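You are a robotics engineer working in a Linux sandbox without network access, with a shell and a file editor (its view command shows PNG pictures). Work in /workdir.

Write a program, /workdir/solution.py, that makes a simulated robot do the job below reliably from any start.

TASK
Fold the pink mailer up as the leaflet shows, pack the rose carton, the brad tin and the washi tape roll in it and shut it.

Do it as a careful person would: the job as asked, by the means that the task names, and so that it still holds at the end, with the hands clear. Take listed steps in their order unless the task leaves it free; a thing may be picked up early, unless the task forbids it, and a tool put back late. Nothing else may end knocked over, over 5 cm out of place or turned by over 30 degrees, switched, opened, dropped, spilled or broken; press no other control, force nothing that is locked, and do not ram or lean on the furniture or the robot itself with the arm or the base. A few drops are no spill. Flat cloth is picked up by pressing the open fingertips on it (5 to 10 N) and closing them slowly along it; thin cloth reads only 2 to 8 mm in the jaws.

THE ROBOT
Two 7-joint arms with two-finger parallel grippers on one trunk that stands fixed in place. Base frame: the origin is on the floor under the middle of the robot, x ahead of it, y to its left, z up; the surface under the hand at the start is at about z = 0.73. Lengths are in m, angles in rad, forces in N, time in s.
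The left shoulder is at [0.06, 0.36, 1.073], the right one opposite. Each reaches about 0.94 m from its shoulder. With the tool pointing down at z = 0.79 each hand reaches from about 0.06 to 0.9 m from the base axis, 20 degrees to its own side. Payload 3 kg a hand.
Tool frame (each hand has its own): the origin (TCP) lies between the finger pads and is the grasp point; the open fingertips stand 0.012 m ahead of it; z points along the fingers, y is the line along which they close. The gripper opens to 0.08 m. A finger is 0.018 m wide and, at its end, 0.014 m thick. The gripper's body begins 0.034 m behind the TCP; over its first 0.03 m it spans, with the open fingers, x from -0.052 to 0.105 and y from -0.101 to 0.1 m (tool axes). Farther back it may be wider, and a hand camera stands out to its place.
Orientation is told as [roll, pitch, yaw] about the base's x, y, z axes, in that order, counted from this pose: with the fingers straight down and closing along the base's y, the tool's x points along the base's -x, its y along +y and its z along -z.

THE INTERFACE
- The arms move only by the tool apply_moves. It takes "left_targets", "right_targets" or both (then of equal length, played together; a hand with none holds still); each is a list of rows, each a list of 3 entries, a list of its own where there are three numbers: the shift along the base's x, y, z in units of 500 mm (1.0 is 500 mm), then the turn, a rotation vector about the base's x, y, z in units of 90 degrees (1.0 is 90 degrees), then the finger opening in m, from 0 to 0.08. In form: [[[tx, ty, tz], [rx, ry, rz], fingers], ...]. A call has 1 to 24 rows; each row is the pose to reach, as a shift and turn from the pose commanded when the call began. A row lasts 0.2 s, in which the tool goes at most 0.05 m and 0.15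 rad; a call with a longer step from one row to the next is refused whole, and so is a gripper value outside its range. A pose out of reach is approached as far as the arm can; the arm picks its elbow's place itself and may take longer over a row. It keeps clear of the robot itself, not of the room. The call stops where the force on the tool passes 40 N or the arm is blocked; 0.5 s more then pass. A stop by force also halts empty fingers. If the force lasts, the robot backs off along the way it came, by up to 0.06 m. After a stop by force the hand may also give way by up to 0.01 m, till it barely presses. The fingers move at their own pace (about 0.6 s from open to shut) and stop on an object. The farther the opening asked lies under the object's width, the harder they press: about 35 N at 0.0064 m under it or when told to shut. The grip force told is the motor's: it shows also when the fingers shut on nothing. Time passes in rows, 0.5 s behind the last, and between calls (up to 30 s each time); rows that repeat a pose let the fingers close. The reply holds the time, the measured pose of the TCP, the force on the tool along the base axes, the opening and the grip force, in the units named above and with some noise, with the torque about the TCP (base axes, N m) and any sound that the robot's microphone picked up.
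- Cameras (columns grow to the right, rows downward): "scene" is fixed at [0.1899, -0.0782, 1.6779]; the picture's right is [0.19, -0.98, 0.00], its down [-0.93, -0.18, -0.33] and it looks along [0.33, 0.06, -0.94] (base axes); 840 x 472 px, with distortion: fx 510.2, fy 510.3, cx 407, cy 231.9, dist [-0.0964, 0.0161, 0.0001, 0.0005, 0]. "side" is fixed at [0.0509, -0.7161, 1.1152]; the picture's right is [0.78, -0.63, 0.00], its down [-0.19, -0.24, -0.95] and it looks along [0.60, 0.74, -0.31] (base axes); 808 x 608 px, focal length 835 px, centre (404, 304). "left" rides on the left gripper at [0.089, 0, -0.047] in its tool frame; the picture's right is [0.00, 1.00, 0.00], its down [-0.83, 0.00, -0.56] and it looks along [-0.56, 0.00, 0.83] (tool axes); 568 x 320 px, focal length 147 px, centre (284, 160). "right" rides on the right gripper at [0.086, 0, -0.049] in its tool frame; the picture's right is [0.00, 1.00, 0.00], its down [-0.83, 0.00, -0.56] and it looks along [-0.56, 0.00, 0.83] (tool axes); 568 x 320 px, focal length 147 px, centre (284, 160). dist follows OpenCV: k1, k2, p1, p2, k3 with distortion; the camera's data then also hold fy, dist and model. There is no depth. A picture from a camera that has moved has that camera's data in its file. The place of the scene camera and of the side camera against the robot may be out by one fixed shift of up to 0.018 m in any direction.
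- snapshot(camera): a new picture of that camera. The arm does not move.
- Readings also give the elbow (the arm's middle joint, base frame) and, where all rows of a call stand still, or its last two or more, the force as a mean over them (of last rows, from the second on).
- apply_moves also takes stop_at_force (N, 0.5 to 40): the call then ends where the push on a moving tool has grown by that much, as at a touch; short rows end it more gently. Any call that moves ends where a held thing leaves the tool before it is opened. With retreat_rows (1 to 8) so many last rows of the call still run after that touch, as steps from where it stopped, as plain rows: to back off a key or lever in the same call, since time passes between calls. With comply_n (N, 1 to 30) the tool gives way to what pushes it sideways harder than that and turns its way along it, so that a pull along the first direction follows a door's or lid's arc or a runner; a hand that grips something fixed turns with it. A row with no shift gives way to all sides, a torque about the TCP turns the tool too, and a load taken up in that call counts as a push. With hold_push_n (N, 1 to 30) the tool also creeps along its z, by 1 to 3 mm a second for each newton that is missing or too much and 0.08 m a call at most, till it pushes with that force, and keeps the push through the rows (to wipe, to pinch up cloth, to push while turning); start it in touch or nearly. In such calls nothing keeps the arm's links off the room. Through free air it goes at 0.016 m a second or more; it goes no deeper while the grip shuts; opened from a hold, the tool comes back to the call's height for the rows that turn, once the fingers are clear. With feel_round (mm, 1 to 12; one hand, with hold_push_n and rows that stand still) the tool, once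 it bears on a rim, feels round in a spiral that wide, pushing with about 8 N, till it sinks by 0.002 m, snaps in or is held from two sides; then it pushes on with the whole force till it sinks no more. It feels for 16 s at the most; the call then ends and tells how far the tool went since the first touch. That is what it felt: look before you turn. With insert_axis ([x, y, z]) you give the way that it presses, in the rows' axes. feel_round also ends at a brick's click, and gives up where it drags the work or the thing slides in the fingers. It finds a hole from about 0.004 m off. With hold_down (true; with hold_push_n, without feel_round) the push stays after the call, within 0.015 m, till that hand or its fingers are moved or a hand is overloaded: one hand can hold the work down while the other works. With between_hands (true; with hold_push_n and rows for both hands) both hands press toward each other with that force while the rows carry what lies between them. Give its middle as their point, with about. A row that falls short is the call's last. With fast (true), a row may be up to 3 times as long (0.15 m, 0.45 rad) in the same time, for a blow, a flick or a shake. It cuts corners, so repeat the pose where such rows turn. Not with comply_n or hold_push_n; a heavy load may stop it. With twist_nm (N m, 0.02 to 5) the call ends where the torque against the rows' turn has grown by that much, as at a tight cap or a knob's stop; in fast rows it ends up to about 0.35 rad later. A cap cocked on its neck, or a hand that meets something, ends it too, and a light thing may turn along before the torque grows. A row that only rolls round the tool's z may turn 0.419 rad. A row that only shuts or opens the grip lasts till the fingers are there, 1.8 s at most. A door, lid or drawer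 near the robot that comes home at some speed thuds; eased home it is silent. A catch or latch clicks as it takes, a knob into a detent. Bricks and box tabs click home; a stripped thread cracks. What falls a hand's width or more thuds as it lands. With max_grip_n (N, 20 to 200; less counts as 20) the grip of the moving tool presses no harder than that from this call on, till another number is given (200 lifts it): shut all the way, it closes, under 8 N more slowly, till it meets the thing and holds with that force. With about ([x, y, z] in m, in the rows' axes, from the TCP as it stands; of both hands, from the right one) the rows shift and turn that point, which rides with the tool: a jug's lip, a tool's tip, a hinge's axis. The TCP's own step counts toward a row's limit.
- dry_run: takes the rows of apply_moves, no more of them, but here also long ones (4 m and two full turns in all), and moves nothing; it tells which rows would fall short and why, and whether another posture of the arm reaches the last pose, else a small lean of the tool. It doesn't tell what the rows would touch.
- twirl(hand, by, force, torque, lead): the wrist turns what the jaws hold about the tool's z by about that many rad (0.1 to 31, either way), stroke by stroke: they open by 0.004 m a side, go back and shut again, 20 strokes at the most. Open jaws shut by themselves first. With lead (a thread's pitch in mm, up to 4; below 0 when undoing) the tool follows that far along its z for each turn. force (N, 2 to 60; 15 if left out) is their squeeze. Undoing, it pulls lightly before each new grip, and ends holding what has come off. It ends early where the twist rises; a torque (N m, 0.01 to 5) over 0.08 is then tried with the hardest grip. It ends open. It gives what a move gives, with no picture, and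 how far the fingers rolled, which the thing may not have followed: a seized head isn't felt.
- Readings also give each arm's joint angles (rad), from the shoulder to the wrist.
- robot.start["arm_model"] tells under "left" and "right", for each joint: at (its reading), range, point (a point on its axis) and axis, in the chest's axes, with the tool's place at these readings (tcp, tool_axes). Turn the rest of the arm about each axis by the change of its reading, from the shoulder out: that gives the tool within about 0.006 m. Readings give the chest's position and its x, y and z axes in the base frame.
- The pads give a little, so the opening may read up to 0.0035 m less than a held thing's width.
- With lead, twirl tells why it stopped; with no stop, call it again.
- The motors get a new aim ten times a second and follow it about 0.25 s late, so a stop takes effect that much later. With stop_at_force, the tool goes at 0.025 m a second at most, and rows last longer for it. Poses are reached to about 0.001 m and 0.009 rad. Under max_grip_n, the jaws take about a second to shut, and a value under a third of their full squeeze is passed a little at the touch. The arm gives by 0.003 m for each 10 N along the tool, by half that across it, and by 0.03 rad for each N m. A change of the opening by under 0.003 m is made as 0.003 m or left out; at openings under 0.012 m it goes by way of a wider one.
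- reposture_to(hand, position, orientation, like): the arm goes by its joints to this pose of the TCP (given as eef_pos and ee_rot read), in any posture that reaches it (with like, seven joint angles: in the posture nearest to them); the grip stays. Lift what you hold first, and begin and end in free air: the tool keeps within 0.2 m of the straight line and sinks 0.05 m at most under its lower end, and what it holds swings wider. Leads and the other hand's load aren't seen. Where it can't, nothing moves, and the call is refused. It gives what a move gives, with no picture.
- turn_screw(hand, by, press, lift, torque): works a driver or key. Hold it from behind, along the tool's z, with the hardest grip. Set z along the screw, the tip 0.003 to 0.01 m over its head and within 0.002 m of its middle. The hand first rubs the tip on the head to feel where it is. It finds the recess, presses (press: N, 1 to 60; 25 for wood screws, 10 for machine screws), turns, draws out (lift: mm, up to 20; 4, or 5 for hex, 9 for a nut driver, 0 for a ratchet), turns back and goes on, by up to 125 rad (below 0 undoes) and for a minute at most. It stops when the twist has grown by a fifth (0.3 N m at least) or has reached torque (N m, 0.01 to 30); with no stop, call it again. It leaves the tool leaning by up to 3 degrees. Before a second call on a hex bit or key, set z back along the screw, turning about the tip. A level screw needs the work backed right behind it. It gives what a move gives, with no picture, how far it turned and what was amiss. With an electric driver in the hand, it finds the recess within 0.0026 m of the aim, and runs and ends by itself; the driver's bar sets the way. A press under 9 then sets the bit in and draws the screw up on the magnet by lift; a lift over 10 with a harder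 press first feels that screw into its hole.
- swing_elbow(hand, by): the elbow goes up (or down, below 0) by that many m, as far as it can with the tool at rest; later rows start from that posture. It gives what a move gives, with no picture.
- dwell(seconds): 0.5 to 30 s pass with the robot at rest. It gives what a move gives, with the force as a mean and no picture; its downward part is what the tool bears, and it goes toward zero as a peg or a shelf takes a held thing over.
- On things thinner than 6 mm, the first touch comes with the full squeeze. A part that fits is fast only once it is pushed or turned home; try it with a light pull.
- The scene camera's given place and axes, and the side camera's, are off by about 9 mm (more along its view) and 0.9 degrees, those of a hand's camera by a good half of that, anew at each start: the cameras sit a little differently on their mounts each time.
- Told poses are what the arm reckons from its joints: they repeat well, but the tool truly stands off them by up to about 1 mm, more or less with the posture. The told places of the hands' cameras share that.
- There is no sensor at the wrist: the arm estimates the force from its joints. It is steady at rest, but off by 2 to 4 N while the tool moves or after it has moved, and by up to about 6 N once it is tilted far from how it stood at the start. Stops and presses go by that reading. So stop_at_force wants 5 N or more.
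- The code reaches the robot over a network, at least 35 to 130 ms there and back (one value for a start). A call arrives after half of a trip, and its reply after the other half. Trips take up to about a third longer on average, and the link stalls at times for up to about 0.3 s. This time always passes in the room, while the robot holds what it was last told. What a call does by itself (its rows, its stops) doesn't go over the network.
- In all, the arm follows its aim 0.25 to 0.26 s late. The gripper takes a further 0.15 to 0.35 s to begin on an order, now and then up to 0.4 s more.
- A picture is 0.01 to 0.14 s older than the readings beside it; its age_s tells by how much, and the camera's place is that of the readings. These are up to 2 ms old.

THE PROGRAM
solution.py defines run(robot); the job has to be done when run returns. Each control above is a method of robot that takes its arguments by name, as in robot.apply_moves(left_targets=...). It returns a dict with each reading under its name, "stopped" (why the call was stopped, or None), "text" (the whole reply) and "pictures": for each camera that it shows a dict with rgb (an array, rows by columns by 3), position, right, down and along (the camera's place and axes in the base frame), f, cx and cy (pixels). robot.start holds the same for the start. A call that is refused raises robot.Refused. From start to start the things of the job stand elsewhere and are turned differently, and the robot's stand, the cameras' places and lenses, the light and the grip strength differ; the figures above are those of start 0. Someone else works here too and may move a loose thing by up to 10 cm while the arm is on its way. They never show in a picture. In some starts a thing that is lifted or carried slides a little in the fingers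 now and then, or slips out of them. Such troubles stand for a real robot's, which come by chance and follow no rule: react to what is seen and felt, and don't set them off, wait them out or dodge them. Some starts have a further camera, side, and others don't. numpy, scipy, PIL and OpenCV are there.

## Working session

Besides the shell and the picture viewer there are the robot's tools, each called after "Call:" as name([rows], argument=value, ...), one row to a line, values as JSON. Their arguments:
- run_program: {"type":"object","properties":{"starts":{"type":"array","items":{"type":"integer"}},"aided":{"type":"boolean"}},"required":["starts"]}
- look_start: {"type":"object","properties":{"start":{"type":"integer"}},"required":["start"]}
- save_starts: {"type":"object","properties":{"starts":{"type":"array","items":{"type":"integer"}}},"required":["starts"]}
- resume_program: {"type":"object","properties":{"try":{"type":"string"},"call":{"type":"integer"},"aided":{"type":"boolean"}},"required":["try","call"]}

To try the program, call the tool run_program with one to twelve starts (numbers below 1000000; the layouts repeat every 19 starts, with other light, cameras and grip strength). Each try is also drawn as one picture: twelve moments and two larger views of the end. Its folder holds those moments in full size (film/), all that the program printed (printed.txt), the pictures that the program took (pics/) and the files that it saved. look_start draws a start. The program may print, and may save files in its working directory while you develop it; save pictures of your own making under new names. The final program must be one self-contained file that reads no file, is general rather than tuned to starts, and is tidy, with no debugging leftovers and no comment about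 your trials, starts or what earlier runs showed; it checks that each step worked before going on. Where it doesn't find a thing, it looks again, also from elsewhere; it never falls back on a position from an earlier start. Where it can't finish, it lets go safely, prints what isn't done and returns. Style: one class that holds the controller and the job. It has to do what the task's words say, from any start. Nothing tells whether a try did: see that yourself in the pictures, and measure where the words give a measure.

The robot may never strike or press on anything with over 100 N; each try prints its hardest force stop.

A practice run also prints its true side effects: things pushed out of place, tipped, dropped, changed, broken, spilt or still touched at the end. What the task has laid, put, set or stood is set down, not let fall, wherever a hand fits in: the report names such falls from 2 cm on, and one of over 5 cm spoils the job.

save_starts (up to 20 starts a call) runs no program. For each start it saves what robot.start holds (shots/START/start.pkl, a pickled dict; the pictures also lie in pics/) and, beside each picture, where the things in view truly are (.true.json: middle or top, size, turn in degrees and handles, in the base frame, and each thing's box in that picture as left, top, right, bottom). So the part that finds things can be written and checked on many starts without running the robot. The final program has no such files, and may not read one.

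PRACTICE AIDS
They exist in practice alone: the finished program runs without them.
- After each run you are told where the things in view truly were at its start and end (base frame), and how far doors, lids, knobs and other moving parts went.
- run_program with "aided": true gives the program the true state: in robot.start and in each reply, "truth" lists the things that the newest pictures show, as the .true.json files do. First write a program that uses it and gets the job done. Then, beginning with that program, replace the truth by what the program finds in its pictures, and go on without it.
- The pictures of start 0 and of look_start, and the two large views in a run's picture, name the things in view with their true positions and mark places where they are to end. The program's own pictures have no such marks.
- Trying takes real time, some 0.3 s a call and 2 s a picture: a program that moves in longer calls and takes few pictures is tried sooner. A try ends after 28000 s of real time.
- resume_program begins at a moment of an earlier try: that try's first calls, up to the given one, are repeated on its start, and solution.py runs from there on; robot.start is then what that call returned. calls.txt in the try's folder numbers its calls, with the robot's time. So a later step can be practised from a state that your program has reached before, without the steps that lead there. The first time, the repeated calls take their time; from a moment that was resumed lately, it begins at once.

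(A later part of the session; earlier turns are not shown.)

```bash
cd /workdir; cat src/3_vision.py src/4_things.py
```

```text
    # ------------------------------------------------------------------ pictures

    def picture(self, camera):
        """A new picture, with its camera's place, colour maps, and a mask of what the hands leave in view."""
        shot = self.robot.snapshot(camera=camera)['pictures'][camera]
        rgb = cv2.GaussianBlur(shot['rgb'].astype(np.float32), (0, 0), .7)
        red, green, blue = np.log(rgb + 8).transpose(2, 0, 1)
        view = {
            'camera': camera, 'rgb': rgb, 'warm': red - green, 'cool': blue - green,
            'place': (vec(*shot['position']) - vec(0, 0, TABLE_HEIGHT)) * 1000,
            'axes': np.array([shot['right'], shot['down'], shot['along']], float),
            'focal': vec(shot['f'], shot.get('fy', shot['f'])), 'middle': vec(shot['cx'], shot['cy']) - .5,
            'lens': shot.get('dist'), 'hands': {hand: self.measured(hand) for hand in HANDS},
        }
        pinkness = np.minimum(view['warm'], .75 * view['warm'] + 2.5 * view['cool'])
        view['pink'] = np.clip((pinkness + .02) / .16, 0, 1) * (view['cool'] < .1 + .5 * view['warm'])
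        view['rosy'] = rgb @ np.float32([1, -2.5, 1.5])
        view['open'] = self.hand_mask(view)
        return view

    def camera_pose(self, view, mounts=None):
        correction = (mounts or self.mounts)[view['camera']]
        axes = Rotation.from_rotvec(correction[3:], degrees=True).as_matrix() @ view['axes']
        return view['place'] + correction[:3] @ view['axes'], axes

    def project(self, view, points, mounts=None):
        """The pixels of world points, and their depths."""
        place, axes = self.camera_pose(view, mounts)
        local = (points - place) @ axes.T
        flat = local[..., :2] / np.maximum(local[..., 2:], 1)
        if view['lens'] is not None:
            k1, k2, _, _, k3 = view['lens']
            square = np.minimum((flat ** 2).sum(-1, keepdims=True), 1.5)
            flat = flat * (1 + k1 * square + k2 * square ** 2 + k3 * square ** 3)
        return view['middle'] + view['focal'] * flat, local[..., 2]

    @staticmethod
    def sample(image, pixels):
        pixels = np.clip(pixels, -1e4, 1e4).astype(np.float32)
        return cv2.remap(image, pixels[..., 0], pixels[..., 1], cv2.INTER_LINEAR)

    def hand_mask(self, view):
        mask = np.ones(view['pink'].shape, np.float32)
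        for hand, (place, axes, opening) in view['hands'].items():
            blocks = [((-34, -105, -100), (34, 105, -31))]
            for sign in (-1, 1):
                blocks += [((-12, sign * (opening / 2 - 3), -12), (12, sign * (opening / 2 + 20), 15)),
                           ((-14, sign * (opening / 2 - 3), -34), (14, sign * (opening / 2 + 30), -8))]
            if hand != view['camera']:
                blocks += [((-58, -55, -330), (55, 55, -56)), ((30, -22, -92), (115, 22, -36))]
            for low, high in blocks:
                points = np.stack(np.meshgrid(*np.linspace(low, high, 5).T), -1).reshape(-1, 3)
                pixels, depth = self.project(view, points @ axes.T + place)
                if (depth > 15).sum() > 2:
                    cv2.fillConvexPoly(mask, cv2.convexHull(pixels[depth > 15].astype(np.int32)), 0)
        return mask

    def from_above(self, view, key, middle, size, cell, height=0.):
        """One of a picture's maps on a level plane (rows along y, columns along x), and where it is seen."""
        xs, ys = (middle[i] + cell * np.arange(-int(size[i] / 2 / cell), int(size[i] / 2 / cell) + 1) for i in (0, 1))
        grid = np.dstack([*np.meshgrid(xs, ys), np.full((len(ys), len(xs)), height)])
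        pixels, depth = self.project(view, grid)
        return self.sample(view[key], pixels), (self.sample(view['open'], pixels) > .99) & (depth > 20), grid

    def vantage(self, hand, middle, apart=125, height=200, turn=0):
        """A pose from which a hand's camera looks in at a place from that hand's side."""
        sign = 1 if hand == 'left' else -1
        heading = rz(sign * (90 + turn))
        place = vec(middle[0], middle[1] + sign * apart, height) + heading @ vec(50, 0, 0)
        return place, heading @ ry(13) @ rz(180) @ DOWN, 80

    # ------------------------------------------------------------------ the mailer's model in pictures

    @staticmethod
    def sample_pattern():
        """A map of the flat blank by panel number, and points along the panels' rims with their outward normals."""
        pattern, rim = np.zeros((600, 600), np.uint8), []
        for number, (_, _, _, outline) in enumerate(PANELS.values()):
            corners = np.array(outline, float)
            cv2.fillPoly(pattern, [np.round(corners + 300).astype(np.int32)], number + 1)
            way = np.sign(cv2.contourArea(corners.astype(np.float32), True))
            for start, end in zip(corners, np.roll(corners, -1, 0)):
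                length = np.linalg.norm(end - start)
                normal, count = way * vec(end[1] - start[1], start[0] - end[0]) / length, int(length / 5) + 1
                rim += [(number, *(start + (end - start) * (i + .5) / count), *normal) for i in range(count)]
        rim = np.array(rim)
        numbers = rim[:, 0].astype(int)
        beyond = np.round(rim[:, 1:3] + 1.4 * rim[:, 3:5] + 300).astype(int)
        names = list(PANELS)
        joined = [other > 0 and (PANELS[names[own]][0] == names[other - 1] or PANELS[names[other - 1]][0] == names[own])
                  for own, other in zip(numbers, pattern[beyond[:, 1], beyond[:, 0]])]
        return pattern, {'panel': numbers, 'point': np.c_[rim[:, 1:3], np.full(len(rim), CARD / 2)],
                         'normal': np.c_[rim[:, 3:5], np.zeros(len(rim))], 'crease': np.array(joined)}

    @staticmethod
    def placed_panels(box, folds):
        frames, heading = panel_frames(folds).values(), rz(box[2])
        return (np.array([heading @ axes for axes, _ in frames]),
                np.array([heading @ shift for _, shift in frames]) + vec(box[0], box[1], 0))

    def silhouette(self, view, panels, shrink=1):
        numbers = self.rim['panel']
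        points = np.einsum('nij,nj->ni', panels[0][numbers], self.rim['point']) + panels[1][numbers]
        pixels, depth = self.project(view, points)
        pixels = (np.clip((pixels + .5) / shrink - .5, -2000, 2000) * 8).astype(np.int32)
        mask = np.zeros([size // shrink for size in view['pink'].shape], np.uint8)
        for number in range(len(PANELS)):
            outline = pixels[(numbers == number) & (depth > 10)]
            if len(outline) > 2:
                cv2.fillPoly(mask, [outline], 1, shift=3)
        return mask

    def search_shape(self, views, loose, stray):
        """Bring the model's silhouette over the pink of the pictures, by trying shifts and fold angles."""
        votes = [cv2.resize((2 * view['pink'] - 1) * view['open'], None, fx=.5, fy=.5, interpolation=cv2.INTER_AREA)
                 for view in views]
        expected = dict(self.folds)

        def score(box, folds):
            panels = self.placed_panels(box, folds)
            cover = sum(vote[self.silhouette(view, panels, 2) > 0].sum() for view, vote in zip(views, votes))
            return cover - sum(.6 * abs(folds[name] - expected[name]) for name in loose)

        if stray > 32:
            shifts = [vec(x, y, turn) for x in range(-120, 121, 24) for y in range(-120, 121, 24)
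                      for turn in range(-45, 46, 15)]
            self.box = self.box + max(shifts, key=lambda shift: score(self.box + shift, self.folds))
        best = score(self.box, self.folds)
        for size in [size for size in (32, 16, 8, 4, 2) if size <= stray] or [0]:
            for _ in range(8 if size else 0):
                trials = [self.box + sign * size * step for step in np.diag([1, 1, .4]) for sign in (-1, 1)]
                scores = [score(box, self.folds) for box in trials]
                if max(scores) <= best:
                    break
                best, self.box = max(scores), trials[int(np.argmax(scores))]
            for name in loose if size <= 8 else ():
                angles = self.folds[name] + vec(-7, -3, 3, 7)
                if size in (8, 0) or size == stray:
                    angles = np.r_[angles, np.arange(-60 if name == 'lid' else 0, 116, 8)]
                for angle in angles:
                    trial = score(self.box, {**self.folds, name: angle})
                    if trial > best:
                        best, self.folds[name] = trial, angle

    def visible_rim(self, view, panels):
        """The rim points at which a picture should change from pink to something else."""
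        numbers, eye = self.rim['panel'], self.camera_pose(view)[0]
        eyes = np.einsum('nji,nj->ni', panels[0], eye - panels[1])
        sight = eyes[numbers] - self.rim['point']
        sight /= np.linalg.norm(sight, axis=1, keepdims=True)
        facing = np.sign(sight[:, 2:]) * vec(0, 0, 1)
        toward = (sight * self.rim['normal']).sum(1, keepdims=True)
        round_fold = self.rim['normal'] * np.abs(sight[:, 2:]) - facing * toward
        round_fold /= np.linalg.norm(round_fold, axis=1, keepdims=True) + 1e-9
        local = self.rim['point'] + CARD / 2 * np.where(self.rim['crease'][:, None], round_fold, facing)

        def placed(points):
            return np.einsum('nij,nj->ni', panels[0][numbers], points) + panels[1][numbers]

        points = placed(local)
        pixels, depth = self.project(view, points)
        tangent = self.project(view, placed(local + np.cross(vec(0, 0, 1), self.rim['normal'])))[0] - pixels
        outward = self.project(view, placed(local + self.rim['normal']))[0] - pixels
        normal = tangent[:, ::-1] * (1, -1) / (np.linalg.norm(tangent, axis=1, keepdims=True) + 1e-9)
        normal *= np.sign((normal * outward).sum(1, keepdims=True))
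        seen = (depth > 25) & (np.abs(sight[:, 2]) > .12)
        for offset in (-4, 4):
            seen &= self.sample(view['open'], (pixels + offset * normal)[None])[0] > .99
        for number, (axes, shift, own_eye) in enumerate(zip(*panels, eyes)):
            ray = (points - shift) @ axes - own_eye
            share = (CARD / 2 - own_eye[2]) / np.where(np.abs(ray[:, 2]) < 1e-6, 1e-6, ray[:, 2])
            cells = np.clip(own_eye[:2] + share[:, None] * ray[:, :2] + 300.5, 0, 599).astype(int)
            seen &= ~((numbers != number) & (share > 0) & ((1 - share) * depth > 2.5)
                      & (self.pattern[cells[:, 1], cells[:, 0]] == number + 1))
        mask = self.silhouette(view, panels)
        outline = self.sample(mask, (pixels + 3 * normal)[None])[0] == 0
        cut_face = ~self.rim['crease'] & (toward[:, 0] * CARD * view['focal'][0] > 1.2 * depth)
        keep = np.flatnonzero(seen & (outline | cut_face))
        return {'index': keep, 'local': local[keep], 'pixel': pixels[keep], 'normal': normal[keep],
                'weight': np.where(outline[keep], 1, .4)}

    def match_rim(self, view, panels, reach):
        """The visible rim points, each with the nearby place where the pink of the picture ends."""
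        rim = self.visible_rim(view, panels)
        if not len(rim['index']):
            return None
        steps = np.arange(-reach - 2, reach + 2.1, .5)
        lines = rim['pixel'][:, None] + steps[:, None] * rim['normal'][:, None]
        along = rim['normal'][:, None, ::-1] * (1, -1)
        pink, rosy = (np.mean([self.sample(view[key], lines + i * along) for i in (-1, 0, 1)], 0)
                      for key in ('pink', 'rosy'))
        drop = pink[:, :-8] - np.minimum(pink[:, 8:], pink[:, 6:-2])
        slope = rosy[:, 2:-6] - rosy[:, 6:-2]
        merit = np.clip(drop - .3, 0, .5) * np.clip(slope, 0, None) * np.exp(-.5 * (steps[4:-4] / reach) ** 2)
        best, each = np.clip(merit.argmax(1), 1, merit.shape[1] - 2), np.arange(len(merit))
        before, peak, after = (slope[each, best + i] for i in (-1, 0, 1))
        fine = np.clip((after - before) / np.maximum(2 * (2 * peak - before - after), 1e-3), -1.5, 1.5)
        rim['found'] = rim['pixel'] + (steps[4:-4][best] + .5 * fine)[:, None] * rim['normal']
        rim['matched'] = merit[each, best] > .5
        return rim

    def fit_model(self, views, slack, cameras=(), reaches=(8, 5, 3, 2, 2)):
        """Fit the mailer's place, the folds named in slack and these cameras' mounts to the edges in pictures.

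        Tells what share of the model's outline was found."""
        names = list(slack)

        def unpack(values):
            mounts = dict(zip(cameras, values[3 + len(names):].reshape(-1, 6)))
            return values[:3], {**self.folds, **dict(zip(names, values[3:]))}, {**self.mounts, **mounts}

        def misses(values):
            box, folds, mounts = unpack(values)
            axes, shifts = self.placed_panels(box, folds)
            parts = []
            for view, rim in matches:
                numbers = self.rim['panel'][rim['index']]
                points = np.einsum('nij,nj->ni', axes[numbers], rim['local']) + shifts[numbers]
                parts.append(((self.project(view, points, mounts)[0] - rim['found']) * rim['normal']).sum(1))
            return np.concatenate(parts)

        values = np.concatenate([self.box, [self.folds[name] for name in names], *(self.mounts[c] for c in cameras)])
        prior = np.r_[values[:3 + len(names)], np.zeros(6 * len(cameras))]
        spread = np.r_[5, 5, 3, list(slack.values()), [6, 6, 6, .7, .7, .7] * len(cameras)]
        for reach in reaches:
            panels = self.placed_panels(self.box, self.folds)
            matches = [(view, rim) for view in views for rim in [self.match_rim(view, panels, reach)] if rim]
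            if not matches:
                return 0.
            weight, matched = (np.concatenate([rim[key] for _, rim in matches]) for key in ('weight', 'matched'))
            miss = misses(values)
            jacobian = np.array([(misses(values + .05 * unit) - miss) / .05 for unit in np.eye(len(values))]).T
            change = np.zeros(len(values))
            for cut in reach * vec(1.5, 1, .8, .7):
                trust = .5 * weight * matched * np.clip(1 - ((miss + jacobian @ change) / cut) ** 2, 0, 1) ** 2
                change = -np.linalg.solve((jacobian.T * trust) @ jacobian + np.diag(spread ** -2.),
                                          (jacobian.T * trust) @ miss + (values - prior) / spread ** 2)
            values = values + change
            self.box, self.folds, self.mounts = unpack(values)
        return np.average(matched & (np.abs(miss + jacobian @ change) < 1.2), weights=weight)

    def look(self, *loose, stray=8):
        """Measure the mailer with both hands' cameras. The folds named may be far from what is expected."""
        views = [self.picture(hand) for hand in HANDS]
        box, folds, fits = self.box, self.folds, []
        for reach in (stray, 32, 120):
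            self.box, self.folds = box.copy(), dict(folds)
            self.search_shape(views, loose, reach)
            fits.append((self.fit_model(views, self.slack(loose)) - .05 * len(fits), self.box, self.folds))
            if fits[-1][0] > .68:
                break
        match, self.box, self.folds = max(fits, key=lambda fit: fit[0])
        if match < .5:
            self.box, self.folds = box, folds
            raise RuntimeError('the mailer is not seen as expected')

    def slack(self, loose):
        """How far each fold may be off: little while it is still flat or is locked in the box."""
        locked = [name for side, hand in SIDES.items() if self.latched(side) for name in self.folds
                  if name in ('front', 'back') or name.startswith(hand) and 'wing' not in name]
        return {name: 10 if name in loose else 1 if name in locked or abs(angle) < 3 else 4
                for name, angle in self.folds.items()}

    def latched(self, side):
        return side in self.locked

    # ------------------------------------------------------------------ finding the blank and the free table

    def footprint(self, yaw, cell):
        half = int(290 / cell)
        mask = np.zeros((2 * half + 1, 2 * half + 1), np.float32)
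        for _, _, _, outline in PANELS.values():
            corners = np.array(outline) @ rz(yaw)[:2, :2].T / cell + half
            cv2.fillPoly(mask, [np.round(corners).astype(np.int32)], 1)
        return mask

    def match_blank(self, views):
        """The place of the flat blank in these pictures, or None."""
        layers = [self.from_above(view, 'pink', (550, -50), (900, 1400), 8, CARD) for view in views]
        pink, grid = np.max([layer * seen for layer, seen, _ in layers], 0), layers[0][2]
        best, box = .55, None
        for yaw in range(-270, 90, 5):
            shape = self.footprint(yaw, 8)
            kernel = (2 * shape - cv2.dilate(shape, np.ones((7, 7)))) / shape.sum()
            _, score, _, (column, row) = cv2.minMaxLoc(cv2.filter2D(pink, -1, kernel, borderType=cv2.BORDER_CONSTANT))
            if score > best:
                best, box = score, vec(*grid[row, column, :2], yaw)
        return box

    def find_blank(self):
        """Find the flat blank, and learn from pictures of it how the hands' cameras truly sit."""
        self.move({hand: [(vec(480, -300 * side, 300), DOWN, 80)] for side, hand in SIDES.items()})
        for middle in ((470, -130), (430, -250), (500, 0), (470, -130)):
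            for hand in HANDS:
                self.swing_to(hand, self.vantage(hand, middle, 170, 300), 40)
            views = [self.picture(camera) for camera in HANDS + ('scene',)]
            self.box = self.match_blank(views)
            if self.box is None:
                continue
            middle = self.world((vec(0, 45, 0), DOWN, 0))[0]
            middle[0] = np.clip(middle[0], 450, 540)
            for turn in (65, 0, -65):
                self.move({hand: [self.vantage(hand, middle, 130, 220, turn)] for hand in HANDS})
                views += [self.picture(hand) for hand in HANDS]
            self.mounts = {camera: np.zeros(6) for camera in self.mounts}
            self.search_shape(views[3:], (), 16)
            if self.fit_model(views, {}, tuple(self.mounts), (12, 8, 8, 5, 3, 2, 2)) > .75:
                self.map_table(views)
                return
        raise RuntimeError('the flat mailer was not found')

    def map_table(self, views):
        """Mark what is not bare table, by the vote of several pictures, and find the board with the things on it."""
        against, total, green = 0, 0, 0
        for view in views:
            warm, seen, grid = self.from_above(view, 'warm', (550, -100), (800, 1500), 5)
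            cool, light = (self.from_above(view, key, (550, -100), (800, 1500), 5)[0] for key in ('cool', 'rgb'))
            local = np.clip((grid - vec(*self.box[:2], 0)) @ rz(self.box[2]) + 300, 0, 599).astype(int)
            blank, around = (cv2.dilate(self.pattern, np.ones((size, size)))[local[..., 1], local[..., 0]] > 0
                             for size in (25, 70))
            table, light = around & ~blank & seen, light.sum(2)
            if table.sum() < 100:
                continue
            warm, cool = warm - np.median(warm[table]), cool - np.median(cool[table])
            other = (np.hypot(warm, cool) > .16) | (light < .35 * np.median(light[table]))
            against, total, green = against + (other & seen & ~blank), total + seen, green + (seen & (warm < -.2))
        self.obstacles = cv2.medianBlur((against > .55 * total).astype(np.uint8), 3), grid
        count, _, stats, middles = cv2.connectedComponentsWithStats((green > .5 * total).astype(np.uint8))
        if count > 1:
            self.board = grid[0, 0, :2] + 5 * middles[1 + stats[1:, cv2.CC_STAT_AREA].argmax()]

    def free_spot(self, wish, near, far, left, right):
        """The place nearest to the wish that has so much bare table before, behind, left and right of it."""
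        blocked, grid = self.obstacles
        kernel = np.ones(((left + right) // 5 + 1, (near + far) // 5 + 1), np.float32)
        crowding = cv2.filter2D(blocked.astype(np.float32), -1, kernel, anchor=(near // 5, right // 5))
        offset = grid[..., :2] - wish
        cost = 4 * crowding + np.hypot(2 * offset[..., 0], offset[..., 1])
        cost[np.abs(grid[..., 1] - self.box[1]) > 300] = np.inf
        return grid[np.unravel_index(cost.argmin(), cost.shape)][:2]

    # ------------------------------------------------------------------ finding the three things

    def spot_things(self, view, middle, size, floor, names=tuple(THINGS)):
        """The places and headings of those of the things that a picture shows standing at this height."""
        cell, half = 1.5, 25
        rgb, seen, grid = self.from_above(view, 'rgb', middle, (size, size), cell, floor + 20.5)
        colour = np.log(rgb + 8)
        warm, cool, light = colour[..., 0] - colour[..., 1], colour[..., 2] - colour[..., 1], colour.mean(2)
        slopes = [cv2.Sobel(cv2.GaussianBlur(colour, (0, 0), .7), -1, *order) / 8 for order in ((1, 0), (0, 1))]
        inside = cv2.erode(seen.astype(np.uint8), np.ones((5, 5)))
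        x, y = np.meshgrid(*[cell * np.arange(-half, half + 1)] * 2)
        radius, bearing = np.hypot(x, y), np.degrees(np.arctan2(y, x))

        def edges(heading):
            strength = np.linalg.norm(slopes[0] * cos(heading) + slopes[1] * sin(heading), axis=2)
            return inside * strength / (strength + .08)

        def mean_under(image, shape):
            return cv2.filter2D(image.astype(np.float32), -1, (shape / shape.sum()).astype(np.float32),
                                borderType=cv2.BORDER_CONSTANT)

        def line(distance):
            return np.exp(-.5 * distance ** 2)

        ring = np.mean([mean_under(edges(heading), line(radius - 22) * (np.abs(wrap(bearing - heading, 180)) < 11.25))
                        for heading in np.arange(0, 180, 22.5)], 0)
        purple = seen & (cool > .12) & (cool > .7 * warm) & (warm > -.05)
        plain = seen & (np.abs(warm) < .17) & (cool < .12) & (cool > -.3)
        bright = plain * np.clip((light - np.median(light[seen])) / .3 + .8, 0, 1)
        scores = {'washi tape roll': [(0, ring * mean_under(purple, line(radius - 19.5)))],
                  'brad tin': [(0, ring * mean_under(plain, radius < 19))], 'rose carton': []}
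        for yaw in range(0, 180, 5):
            along, across = np.abs(x * cos(yaw) + y * sin(yaw)), np.abs(y * cos(yaw) - x * sin(yaw))
            outline = (mean_under(edges(yaw), line(along - 27) * (across < 19))
                       + mean_under(edges(yaw + 90), line(across - 20) * (along < 26))) / 2
            border = (along < 25) & (across < 18) & ((along > 21) | (across > 14))
            scores['rose carton'].append((yaw, outline * mean_under(bright, border)))
        found, free = {}, np.ones(seen.shape)
        for name in ('washi tape roll', 'rose carton', 'brad tin'):
            yaw, score = max(scores[name], key=lambda pair: (pair[1] * free).max())
            score = score * free
            if score.max() > .25:
                place = grid[np.unravel_index(score.argmax(), score.shape)]
                distance = np.linalg.norm(grid - place, axis=2)
                peak = np.clip(score - .85 * score.max(), 0, None) * (distance < 4)
                found[name] = vec(*np.tensordot(peak, grid[..., :2], 2) / peak.sum(), yaw)
                free = free * (distance > 34)
        return {name: place for name, place in found.items() if name in names}
```

```bash
cd /workdir; cat src/5_fold.py
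```

```text
    # ------------------------------------------------------------------ moves that several steps share

    def stand_back(self, *hands):
        """Take free hands up and out to where their cameras see the whole mailer."""
        rise = {hand: [shifted(self.aim[hand], z=165 - self.aim[hand][0][2])] for hand in hands
                if self.aim[hand][0][2] < 160}
        if rise:
            self.move(rise, leeway=60)
        for hand in hands:
            self.swing_to(hand, self.vantage(hand, self.box), 40)

    def pin_down(self, hand, pose, newtons, side=1):
        """Set the fingertips down at a pose and press."""
        unloaded = self.force(hand)[2]
        self.go(hand, settling(pose, newtons / 10), side, step=30)
        if not self.press_down(hand, unloaded + newtons, 10):
            raise RuntimeError('the fingertips found nothing to press on')

    def feel_table(self, poses):
        """Touch down at world poses beside the blank. Tells for each hand how much higher than reckoned it lands."""
        self.move({hand: settling(pose, 1.2) for hand, pose in poses.items()}, step=30)
        heights = {hand: self.measured(hand)[0][2] - pose[0][2] for hand, pose in poses.items()}
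        if max(heights.values()) > 2.4:
            raise RuntimeError('a fingertip came down on something')
        return {hand: max(height, .2) for hand, height in heights.items()}

    def let_up(self, hand):
        self.pressing = None
        self.relax(hand)
        self.lift(hand, 12, step=4)

    def pinch(self, hand, pose, side=1):
        """Close the jaws on card in steps, and make sure that it is between them."""
        self.go(hand, jaws(pose, *np.arange(pose[2] - 13, 5, -13), 0, 0, 0), side)
        if not 1.5 < self.measured(hand)[2] < 6:
            raise RuntimeError('the jaws did not close on the card')

    @staticmethod
    def front_grip(angle, opening=0):
        """The grip near the front wall's end that leaves the box's right side free."""
        return on_panel('front', {'front': angle}, (-55, -94.5, CARD / 2)), rx(90 - angle) @ ry(-28) @ DOWN, opening

    def move_holder(self, poses, **options):
        self.move({SIDES[-self.holder]: [self.world(pose, self.holder, self.grip_box) for pose in poses]}, **options)

    def lean_front(self, angle):
        self.move_holder([self.front_grip(a) for a in sweep(self.grip_angle, angle, 4)])
        self.folds['front'] = self.grip_angle = angle

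    def hold_front(self, side):
        """Take the front wall with the hand that does not work on this side."""
        hand = SIDES[-side]
        if self.holder == side and self.measured(hand)[2] > 1.5:
            return
        if self.holder:
            self.stand_back(self.release_front())
        above = drawn_back(self.front_grip(self.folds['front'], 40), 70)
        self.swing_to(hand, self.world(shifted(above, z=20), side), 55)
        self.look('front')
        grip = self.front_grip(self.folds['front'], 40)
        self.go(hand, [drawn_back(grip, 70), grip], side, step=25)
        self.pinch(hand, grip, side)
        self.holder, self.grip_box, self.grip_angle = side, self.box.copy(), self.folds['front']

    def release_front(self):
        """Let go of the front wall where it will rest, and tell which hand is free now."""
        if not any(self.latched(side) for side in SIDES):
            self.lean_front(80)
        grip = self.front_grip(self.grip_angle, 30)
        self.move_holder([grip] * 3 + [shifted(grip, y=-15, z=55), (vec(-130, -60, 190), DOWN, 30)], step=30)
        hand, self.holder = SIDES[-self.holder], None
        return hand

    def carry(self, spot, yaw=-90):
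        """Slide the mailer by its front wall to a spot, the free hand keeping it in view."""
        start, held, worker = self.box.copy(), self.grip_box.copy(), SIDES[self.holder]
        way = vec(*(spot - start[:2]), wrap(yaw - start[2]))
        if np.abs(way).max() > 4:
            paths = {hand: [] for hand in HANDS}
            for share in sweep(0, 1, 1 / max(np.hypot(*way[:2]) / 25, abs(way[2]) / 5)):
                self.box = start + share * way
                self.grip_box = self.box + rz(share * way[2]) @ (held - start)
                paths[SIDES[-self.holder]].append(self.world(self.front_grip(self.grip_angle), self.holder, self.grip_box))
                paths[worker].append(self.vantage(worker, self.box))
            self.move(paths)
        self.look()
        if self.measured(SIDES[-self.holder])[2] < 1.5:
            raise RuntimeError('the front wall slipped out of the jaws')

    def present(self, side, angle, room):
        """Hold the mailer, its front wall at this angle, where a hand has so much room beside this side."""
        self.hold_front(side)
        self.lean_front(angle)
        other = 215 if self.folds[f'{SIDES[-side]} outer'] < 30 else 200
        left, right = (other, room) if side > 0 else (room, other)
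        self.carry(self.free_spot((495, -60), 75, 175, left, right))

    # ------------------------------------------------------------------ folding

    def blank_spot(self):
        return vec(*self.free_spot((475, -60), 95, 230, 180, 375), self.box[2] + wrap(-150 - self.box[2]) - 30)

    def blank_in_place(self):
        return np.all(np.abs(self.box - self.blank_spot()) < (10, 8, 5))

    def turn_blank(self):
        """Set a fingertip of each hand in a corner of the blank and slide it round, till its lid lies to the right."""
        def in_corner(side, gap, height, share=0):
            point = 134 + gap, ends[side] * (63 + gap), table[hands[side]] + height
            return self.world(touching(point, rz(180) @ DOWN, (0, 0, 12), 0), side, self.box + share * (goal - self.box))

        def drive(*stops, **options):
            self.move({hand: [in_corner(side, *stop) for stop in stops] for side, hand in hands.items()}, **options)

        way = self.blank_spot() - self.box
        way /= np.ceil(max(abs(way[2]), 1) / 80)
        goal = self.box + way
        halfway = goal[2] - way[2] / 2
        hands = {side: SIDES[side if sin(halfway) < 0 else -side] for side in SIDES}
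        ends = {side: -np.sign((way @ rz(halfway))[1] + side * 134 * np.radians(way[2])) for side in SIDES}
        table = dict.fromkeys(HANDS, 0)
        for side, hand in hands.items():
            self.swing_to(hand, in_corner(side, 30, 150), 40)
        self.look()
        table = self.feel_table({hand: in_corner(side, 9, 0) for side, hand in hands.items()})
        drive((9, .9), (4, .9), *[(1.5, .9, share) for share in [0] + sweep(0, 1, .05)], step=12, turn_step=5)
        drive((5, 5, 1), (12, 130, 1), step=30, leeway=50)
        self.box = goal
        self.look(stray=32)

    def raise_front(self):
        """Lift the front wall's edge by friction, get a finger behind it and bend it well past upright."""
        def by_edge(out, up):
            return touching((45, -51.5 - out, up), rx(-1) @ rz(180) @ DOWN, (0, -29, 12), 30)

        def by_face(out, up, tilt=0):
            return touching((35, -51.5 - out, up), rx(tilt) @ rz(90) @ DOWN, (-9, 0, 12), 30)

        def pushing(angle):
            tilt = interp(angle, (25, 60, 90, 140), (0, 15, 22, 22))
            return by_face(*chain_end([52.5], [angle], tilt, interp(angle, (15, 65, 140), (9, 10, 7))), tilt)

        def hold():
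            return touching((-15, 29, CARD), rx(-17) @ rz(-90) @ DOWN, (8, 0, 11.5), 80)

        self.swing_to('left', self.world(by_edge(90, 130)), 35)
        self.swing_to('right', self.world(shifted(hold(), y=30, z=120)))
        self.look('front')
        self.pin_down('right', hold(), 19)
        if self.folds['front'] < 12:
            self.go('left', [by_edge(70, 120)])
            low = self.feel_table({'left': self.world(by_edge(59, 0))})['left'] + .3
            self.go('left', [by_edge(59, low), by_edge(50, low)], step=2)
            arc = [by_edge(*chain_end([50], [angle], 0)) for angle in sweep(0, 52, 3)]
            self.go('left', arc + [by_edge(48, 47), by_edge(70, 50)])
        self.go('left', [by_face(75, 50), by_face(62, 20)])
        self.go('left', [by_face(58, 5), pushing(15)], step=4)
        self.go('left', [pushing(angle) for angle in sweep(15, 153, 4) + [153] * 3 + sweep(153, 60, 8)] + [by_face(50, 130)])
        self.let_up('right')
        self.folds.update({'front': 77, 'left front ear': -10, 'right front ear': -10})
        self.stand_back(*HANDS)
        self.look('front')

    def raise_back(self):
        """Prop the lid up from its far end, then take it by a wing and bend the back wall well past upright."""
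        def by_edge(out, up):
            return touching((20, 51.5 + out, up), DOWN, (0, -14, 12), 0)

        def by_face(out, up, tilt=0):
            return touching((20, 51.5 + out, up), rx(-tilt) @ rz(-90) @ DOWN, (-9, 0, 12), 20)

        def propping(angle):
            lid, tilt = interp(angle, (0, 10, 20, 40, 70), (6, 16, 25, 38, 54)), interp(angle, (0, 12), (0, 28))
            return by_face(*chain_end(LID_CHAIN, (angle, lid, lid / 4), tilt, interp(angle, (0, 20), (14, 16)),
                                      interp(angle, (0, 10, 25), (2, 1, 0))), tilt)

        def by_wing(back, lid, opening=0):
            axes, shift = panel_frames({'back': back, 'lid': lid})['lid']
            return axes @ vec(-93, 170, CARD / 2) + shift, axes @ rz(35) @ rx(90) @ rz(180), opening

        def watch_lid():
            self.move({'right': [self.vantage('right', self.world((vec(0, 50, 0), DOWN, 0))[0], height=250)]})
            self.look('back', 'lid')

        hold = touching((25, -27, CARD), rx(17) @ rz(90) @ DOWN, (8, 0, 11.5), 80)
        self.swing_to('right', self.world(by_edge(205, 170)))
        self.swing_to('left', self.world(shifted(hold, y=-30, z=130)))
        self.look()
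        self.pin_down('left', hold, 19)
        if on_panel('tuck', self.folds, (0, 250, 0))[2] < 9:
            low = self.feel_table({'right': self.world(by_edge(205, 0))})['right'] + .3
            self.go('right', [by_edge(205, low), by_edge(196.5, low)], step=2)
            self.go('right', [by_edge(*chain_end(LID_CHAIN, (a, 1.15 * a, .35 * a), 0, 0, interp(a, (10, 22), (2, 5))))
                              for a in sweep(0, 12, 1) + sweep(12, 22, 2) + sweep(22, 5, 3)])
            self.go('right', [by_edge(215, 35), by_edge(215, 150)], step=20)
            self.folds['lid'] = 8
            watch_lid()
            if on_panel('tuck', self.folds, (0, 250, 0))[2] < 9:
                raise RuntimeError('the end of the lid did not come up')
        if self.folds['back'] < 20:
            self.go('right', [by_face(215, 150), by_face(207, 25)])
            self.go('right', [by_face(205, 6), by_face(204, 2.5), by_face(196.5, 2.5)], step=4)
            self.go('right', [propping(angle) for angle in sweep(0, 12, 1) + sweep(12, 65, 2)])
            self.go('right', [by_face(40, 182, 28), by_face(110, 190, 28)], step=30)
            self.folds.update(back=36, lid=32)
            watch_lid()
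        back, lid = self.folds['back'], self.folds['lid']
        if back + lid < 35:
            raise RuntimeError('the lid did not stay up')
        self.swing_to('right', self.world(shifted(drawn_back(by_wing(back, lid + 8, 80), 90), z=20)))
        self.go('right', [drawn_back(by_wing(back, lid + 5, 80), 50), by_wing(back, lid + 3, 80)], step=20)
        self.pinch('right', by_wing(back, lid + 3, 80))
        self.go('right', [by_wing(a, interp(a, (back, max(back + 1, 70), 90, 145), (lid + 3, min(lid, 10), -10, -100)))
                          for a in sweep(back, 145, 3) + [145] * 2] + [by_wing(145, lid) for lid in sweep(-100, -70, 6)])
        self.let_up('left')
        self.go('left', [shifted(hold, y=-10, z=45), shifted(hold, y=-130, z=110)])
        self.go('right', [by_wing(a, -70) for a in sweep(145, 164, 3) + [164] * 3])
        self.go('right', [by_wing(a, interp(a, (83, 164), (-40, -70))) for a in sweep(164, 83, 5)])
        self.go('right', jaws(by_wing(83, -40), 50, 50, 50) + [drawn_back(by_wing(83, -40, 50), 90)])
        self.folds.update({'back': 79, 'lid': -46, 'left back ear': -14, 'right back ear': -14})
        self.lift('right', 50)
        self.stand_back(*HANDS)
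        self.look('back', 'lid')

    def fold_ears(self, side):
        """Sweep this side's two ears in, well past square."""
        def bearing(axes, normal, half, reach):
            facing = np.clip(4 * normal @ axes, -1, 1)
            return 9 * facing[0], half + reach * facing[1], 12

        def at_back(angle, gap=0):
            wall = interp(angle, (-20, 20, 90, 160), (self.folds['back'], 87, 86, 84))
            frame, shift = panel_frames({'back': wall, 'right back ear': angle})['right back ear']
            spot = vec(interp(angle, (0, 60), (116, 114)), interp(angle, (45, 110), (77.5, 70)), -gap)
            opening = interp(angle, (15, 45, 90), (60, 36, 24))
            axes = (ry(interp(angle, (45, 110), (0, 12))) @ rz(interp(angle, (15, 75, 135), (0, -75, -85)))
                    @ ry(interp(angle, (0, 30, 75, 110, 150), (30, 28, 12, 10, 16))) @ rz(180) @ DOWN)
            return touching(frame @ spot + shift, axes, bearing(axes, frame[:, 2], -opening / 2 - 7, 7), opening)

        def at_front(angle, gap=0):
            frame, shift = panel_frames({'front': 88, 'right front ear': angle})['right front ear']
            axes = ry(interp(angle, (90, 160), (15, 22))) @ rz(100) @ DOWN
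            return touching(frame @ vec(113, -77.5, -gap) + shift, axes, bearing(axes, frame[:, 2], 0, 14), 0)

        hand = SIDES[side]
        self.present(side, 88, 290)
        behind = at_back(-20, 12)
        self.swing_to(hand, self.world(shifted(behind, x=50, z=100), side), 40)
        self.go(hand, [shifted(behind, x=50, z=21), behind, at_back(-20)], side, step=15)
        self.go(hand, [at_back(angle) for angle in sweep(-20, 170, 6) + [170] * 3 + sweep(170, 75, 10)], side)
        self.go(hand, [shifted(at_back(75, 6), z=70), shifted(at_front(-20, 6), z=70), at_front(-20, 6)], side, step=25)
        self.go(hand, [at_front(angle) for angle in sweep(-20, 171, 6) + [171] * 3 + sweep(171, 75, 10)], side)
        self.folds.update({f'{hand} front ear': 86, f'{hand} back ear': 86, 'back': 76})
        self.stand_back(hand)
        self.look(f'{hand} front ear', f'{hand} back ear', 'back')

    def raise_side(self, side):
        """Tip the mailer a little, slip a slanting pad under this side and push its outer wall upright."""
        def ramp(x, z):
            return touching((x, -20, z), ry(42) @ rz(90) @ DOWN, (0, -40, 12), 80)

        def pushing(angle):
            out, up = chain_end(SIDE_CHAIN, (angle, interp(angle, (7, 35), (8, 22)), 0), 42, interp(angle, (20, 50), (10, 16)))
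            return ramp(83.2 + out, up)

        hand = SIDES[side]
        self.present(side, 88, 285 if side < 0 else 345)
        self.swing_to(hand, self.world(ramp(215, 110), side), 35)
        grip, pivot = self.front_grip(88), vec(-83.2, 0, 0)
        self.move_holder([(pivot + ry(-7) @ (grip[0] - pivot), ry(-7) @ grip[1], 0)], turn_step=1.7)
        self.go(hand, [ramp(212, 40)], side, step=30)
        self.go(hand, [ramp(208, 18), ramp(185, 18)], side, step=8)
        self.move_holder([grip, shifted(grip, z=-4)], step=3, turn_step=1.7)
        self.go(hand, [pushing(angle) for angle in sweep(7, 91, 4) + [80, 65, 50, 40]], side)
        self.go(hand, [shifted(pushing(40), x=50), shifted(pushing(40), x=105, z=10)], side)
        self.move_holder([grip])
        self.folds[f'{hand} outer'] = 44
        self.stand_back(hand)
        self.look(f'{hand} outer', f'{hand} top')

    def square_walls(self, side, newtons):
        """Press the fingertips on the corners of the far ears and draw both walls upright by them."""
        def corner(angle):
            return 51.5 + 51 * cos(angle) - 22 * sin(angle), CARD / 2 + 51 * sin(angle) + 22 * cos(angle)

        def drawing(share, down):
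            front, back = (corner(interp(share, (0, .65), (min(self.folds[name], 84), 90))) for name in ('front', 'back'))
            point = -81, (back[0] - front[0]) / 2, (front[1] + back[1]) / 2 - down
            return touching(point, ry(-20) @ DOWN, (0, 0, 12), min(80, front[0] + back[0] - 7) - max(0, share - .65) * 36)

        hand = SIDES[-side]
        self.swing_to(hand, self.world(drawing(0, -80), side))
        self.look('front', 'back', stray=0)
        self.pin_down(hand, drawing(0, 0), newtons, side)
        down = self.world(drawing(0, 0), side)[0][2] - self.aim[hand][0][2]
        self.go(hand, [drawing(share, down) for share in sweep(0, 1, .07)], side)
        self.aim[hand] = self.aim[hand][:2] + self.measured(hand)[2:]
        self.move({hand: [self.aim[hand]] * 6}, hold_push_n=newtons - 2, hold_down=True)
        self.pressing = hand

    def roll_side_in(self, side):
        """Roll this side's inner wall over the ears, between the two fingers, till its tab sits in the floor."""
        def straddling(x, z, tilt, opening, reach=0):
            return touching((x, -15, z), ry(tilt) @ rz(90) @ DOWN, (0, opening / 2 + reach, 12), opening)

        def lifting(angle, gap=0):
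            bend, tilt = interp(angle, (25, 45, 80, 90), (10, 14, 50, 82)), interp(angle, (25, 60), (22, 36))
            out, up = chain_end(SIDE_CHAIN, (angle, .75 * bend, .25 * bend), tilt, 10)
            return straddling(83.2 + out + gap, up, tilt, interp(angle, (25, 60), (20, 52)), 14)

        def tucking(heading):
            clearing = np.degrees(np.arccos(np.clip(
                (54 * cos(270 - heading) + 1.5 * sin(270 - heading) - 51.6) / 6.8, -1, 1)))
            top = min(interp(heading, (180, 228), (66, 98)), clearing)
            out, up = chain_end((53, 6.8, 39), (90, top, heading - 90 - top))
            tilt = interp(heading, (180, 215, 248), (36, 18, 0))
            return straddling(83.2 + out, up, tilt, (1.5 - out) / cos(tilt))

        def seat():
            self.press_down(hand, unloaded + 14, 16, step=2)
            if not self.clicked:
                self.press_down(hand, unloaded + 24, 6, step=1.5)
            self.move({hand: jaws(self.aim[hand], 13, 13)})
            self.lift(hand, 1)
            self.press_down(hand, unloaded + 14, 10, step=1.5)
            self.lift(hand, 6, step=3)

        hand, first = SIDES[side], not self.latched(-side)
        self.present(side, 88, 285 if side < 0 else 345)
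        self.swing_to(hand, self.world(shifted(lifting(30, 20), z=60), side), 35)
        self.move_holder([shifted(self.front_grip(self.grip_angle), z=-4)], step=3)
        self.go(hand, [lifting(30, 20)] + [lifting(angle) for angle in [30] + sweep(30, 90, 4.5)], side)
        self.go(hand, [tucking(heading) for heading in (176, 178, 180, 180)], side, step=10)
        if first:
            self.folds.update({f'{hand} outer': 91, f'{hand} top': 68, f'{hand} inner': 20,
                               f'{hand} front ear': 95, f'{hand} back ear': 95})
            self.release_front()
            self.square_walls(side, 18)
        unloaded, self.clicked = self.force(hand)[2], False
        self.go(hand, [tucking(heading) for heading in sweep(180, 248, 4) + sweep(248, 270, 2) + [270] * 2], side)
        seat()
        if first and not self.clicked:
            self.folds.update({f'{hand} top': 70, f'{hand} inner': 105, 'front': 86, 'back': 82})
            self.let_up(SIDES[-side])
            self.lift(SIDES[-side], 60)
            self.square_walls(side, 23)
            self.go(hand, [tucking(270)] * 3, side)
            seat()
        self.move({hand: jaws(self.aim[hand], 22, 30)})
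        self.lift(hand, 60, step=20)
        if first:
            self.let_up(SIDES[-side])
            self.stand_back(SIDES[-side])
        else:
            self.move_holder([self.front_grip(self.grip_angle)])
        if not self.clicked:
            raise RuntimeError('the tab did not click home')
        self.locked.add(side)
        self.folds.update({name: 90 for name in self.folds if name.startswith(hand) and 'wing' not in name})
        self.folds.update({'front': 89, 'back': 88})
        self.stand_back(hand)
        self.look('lid')
```

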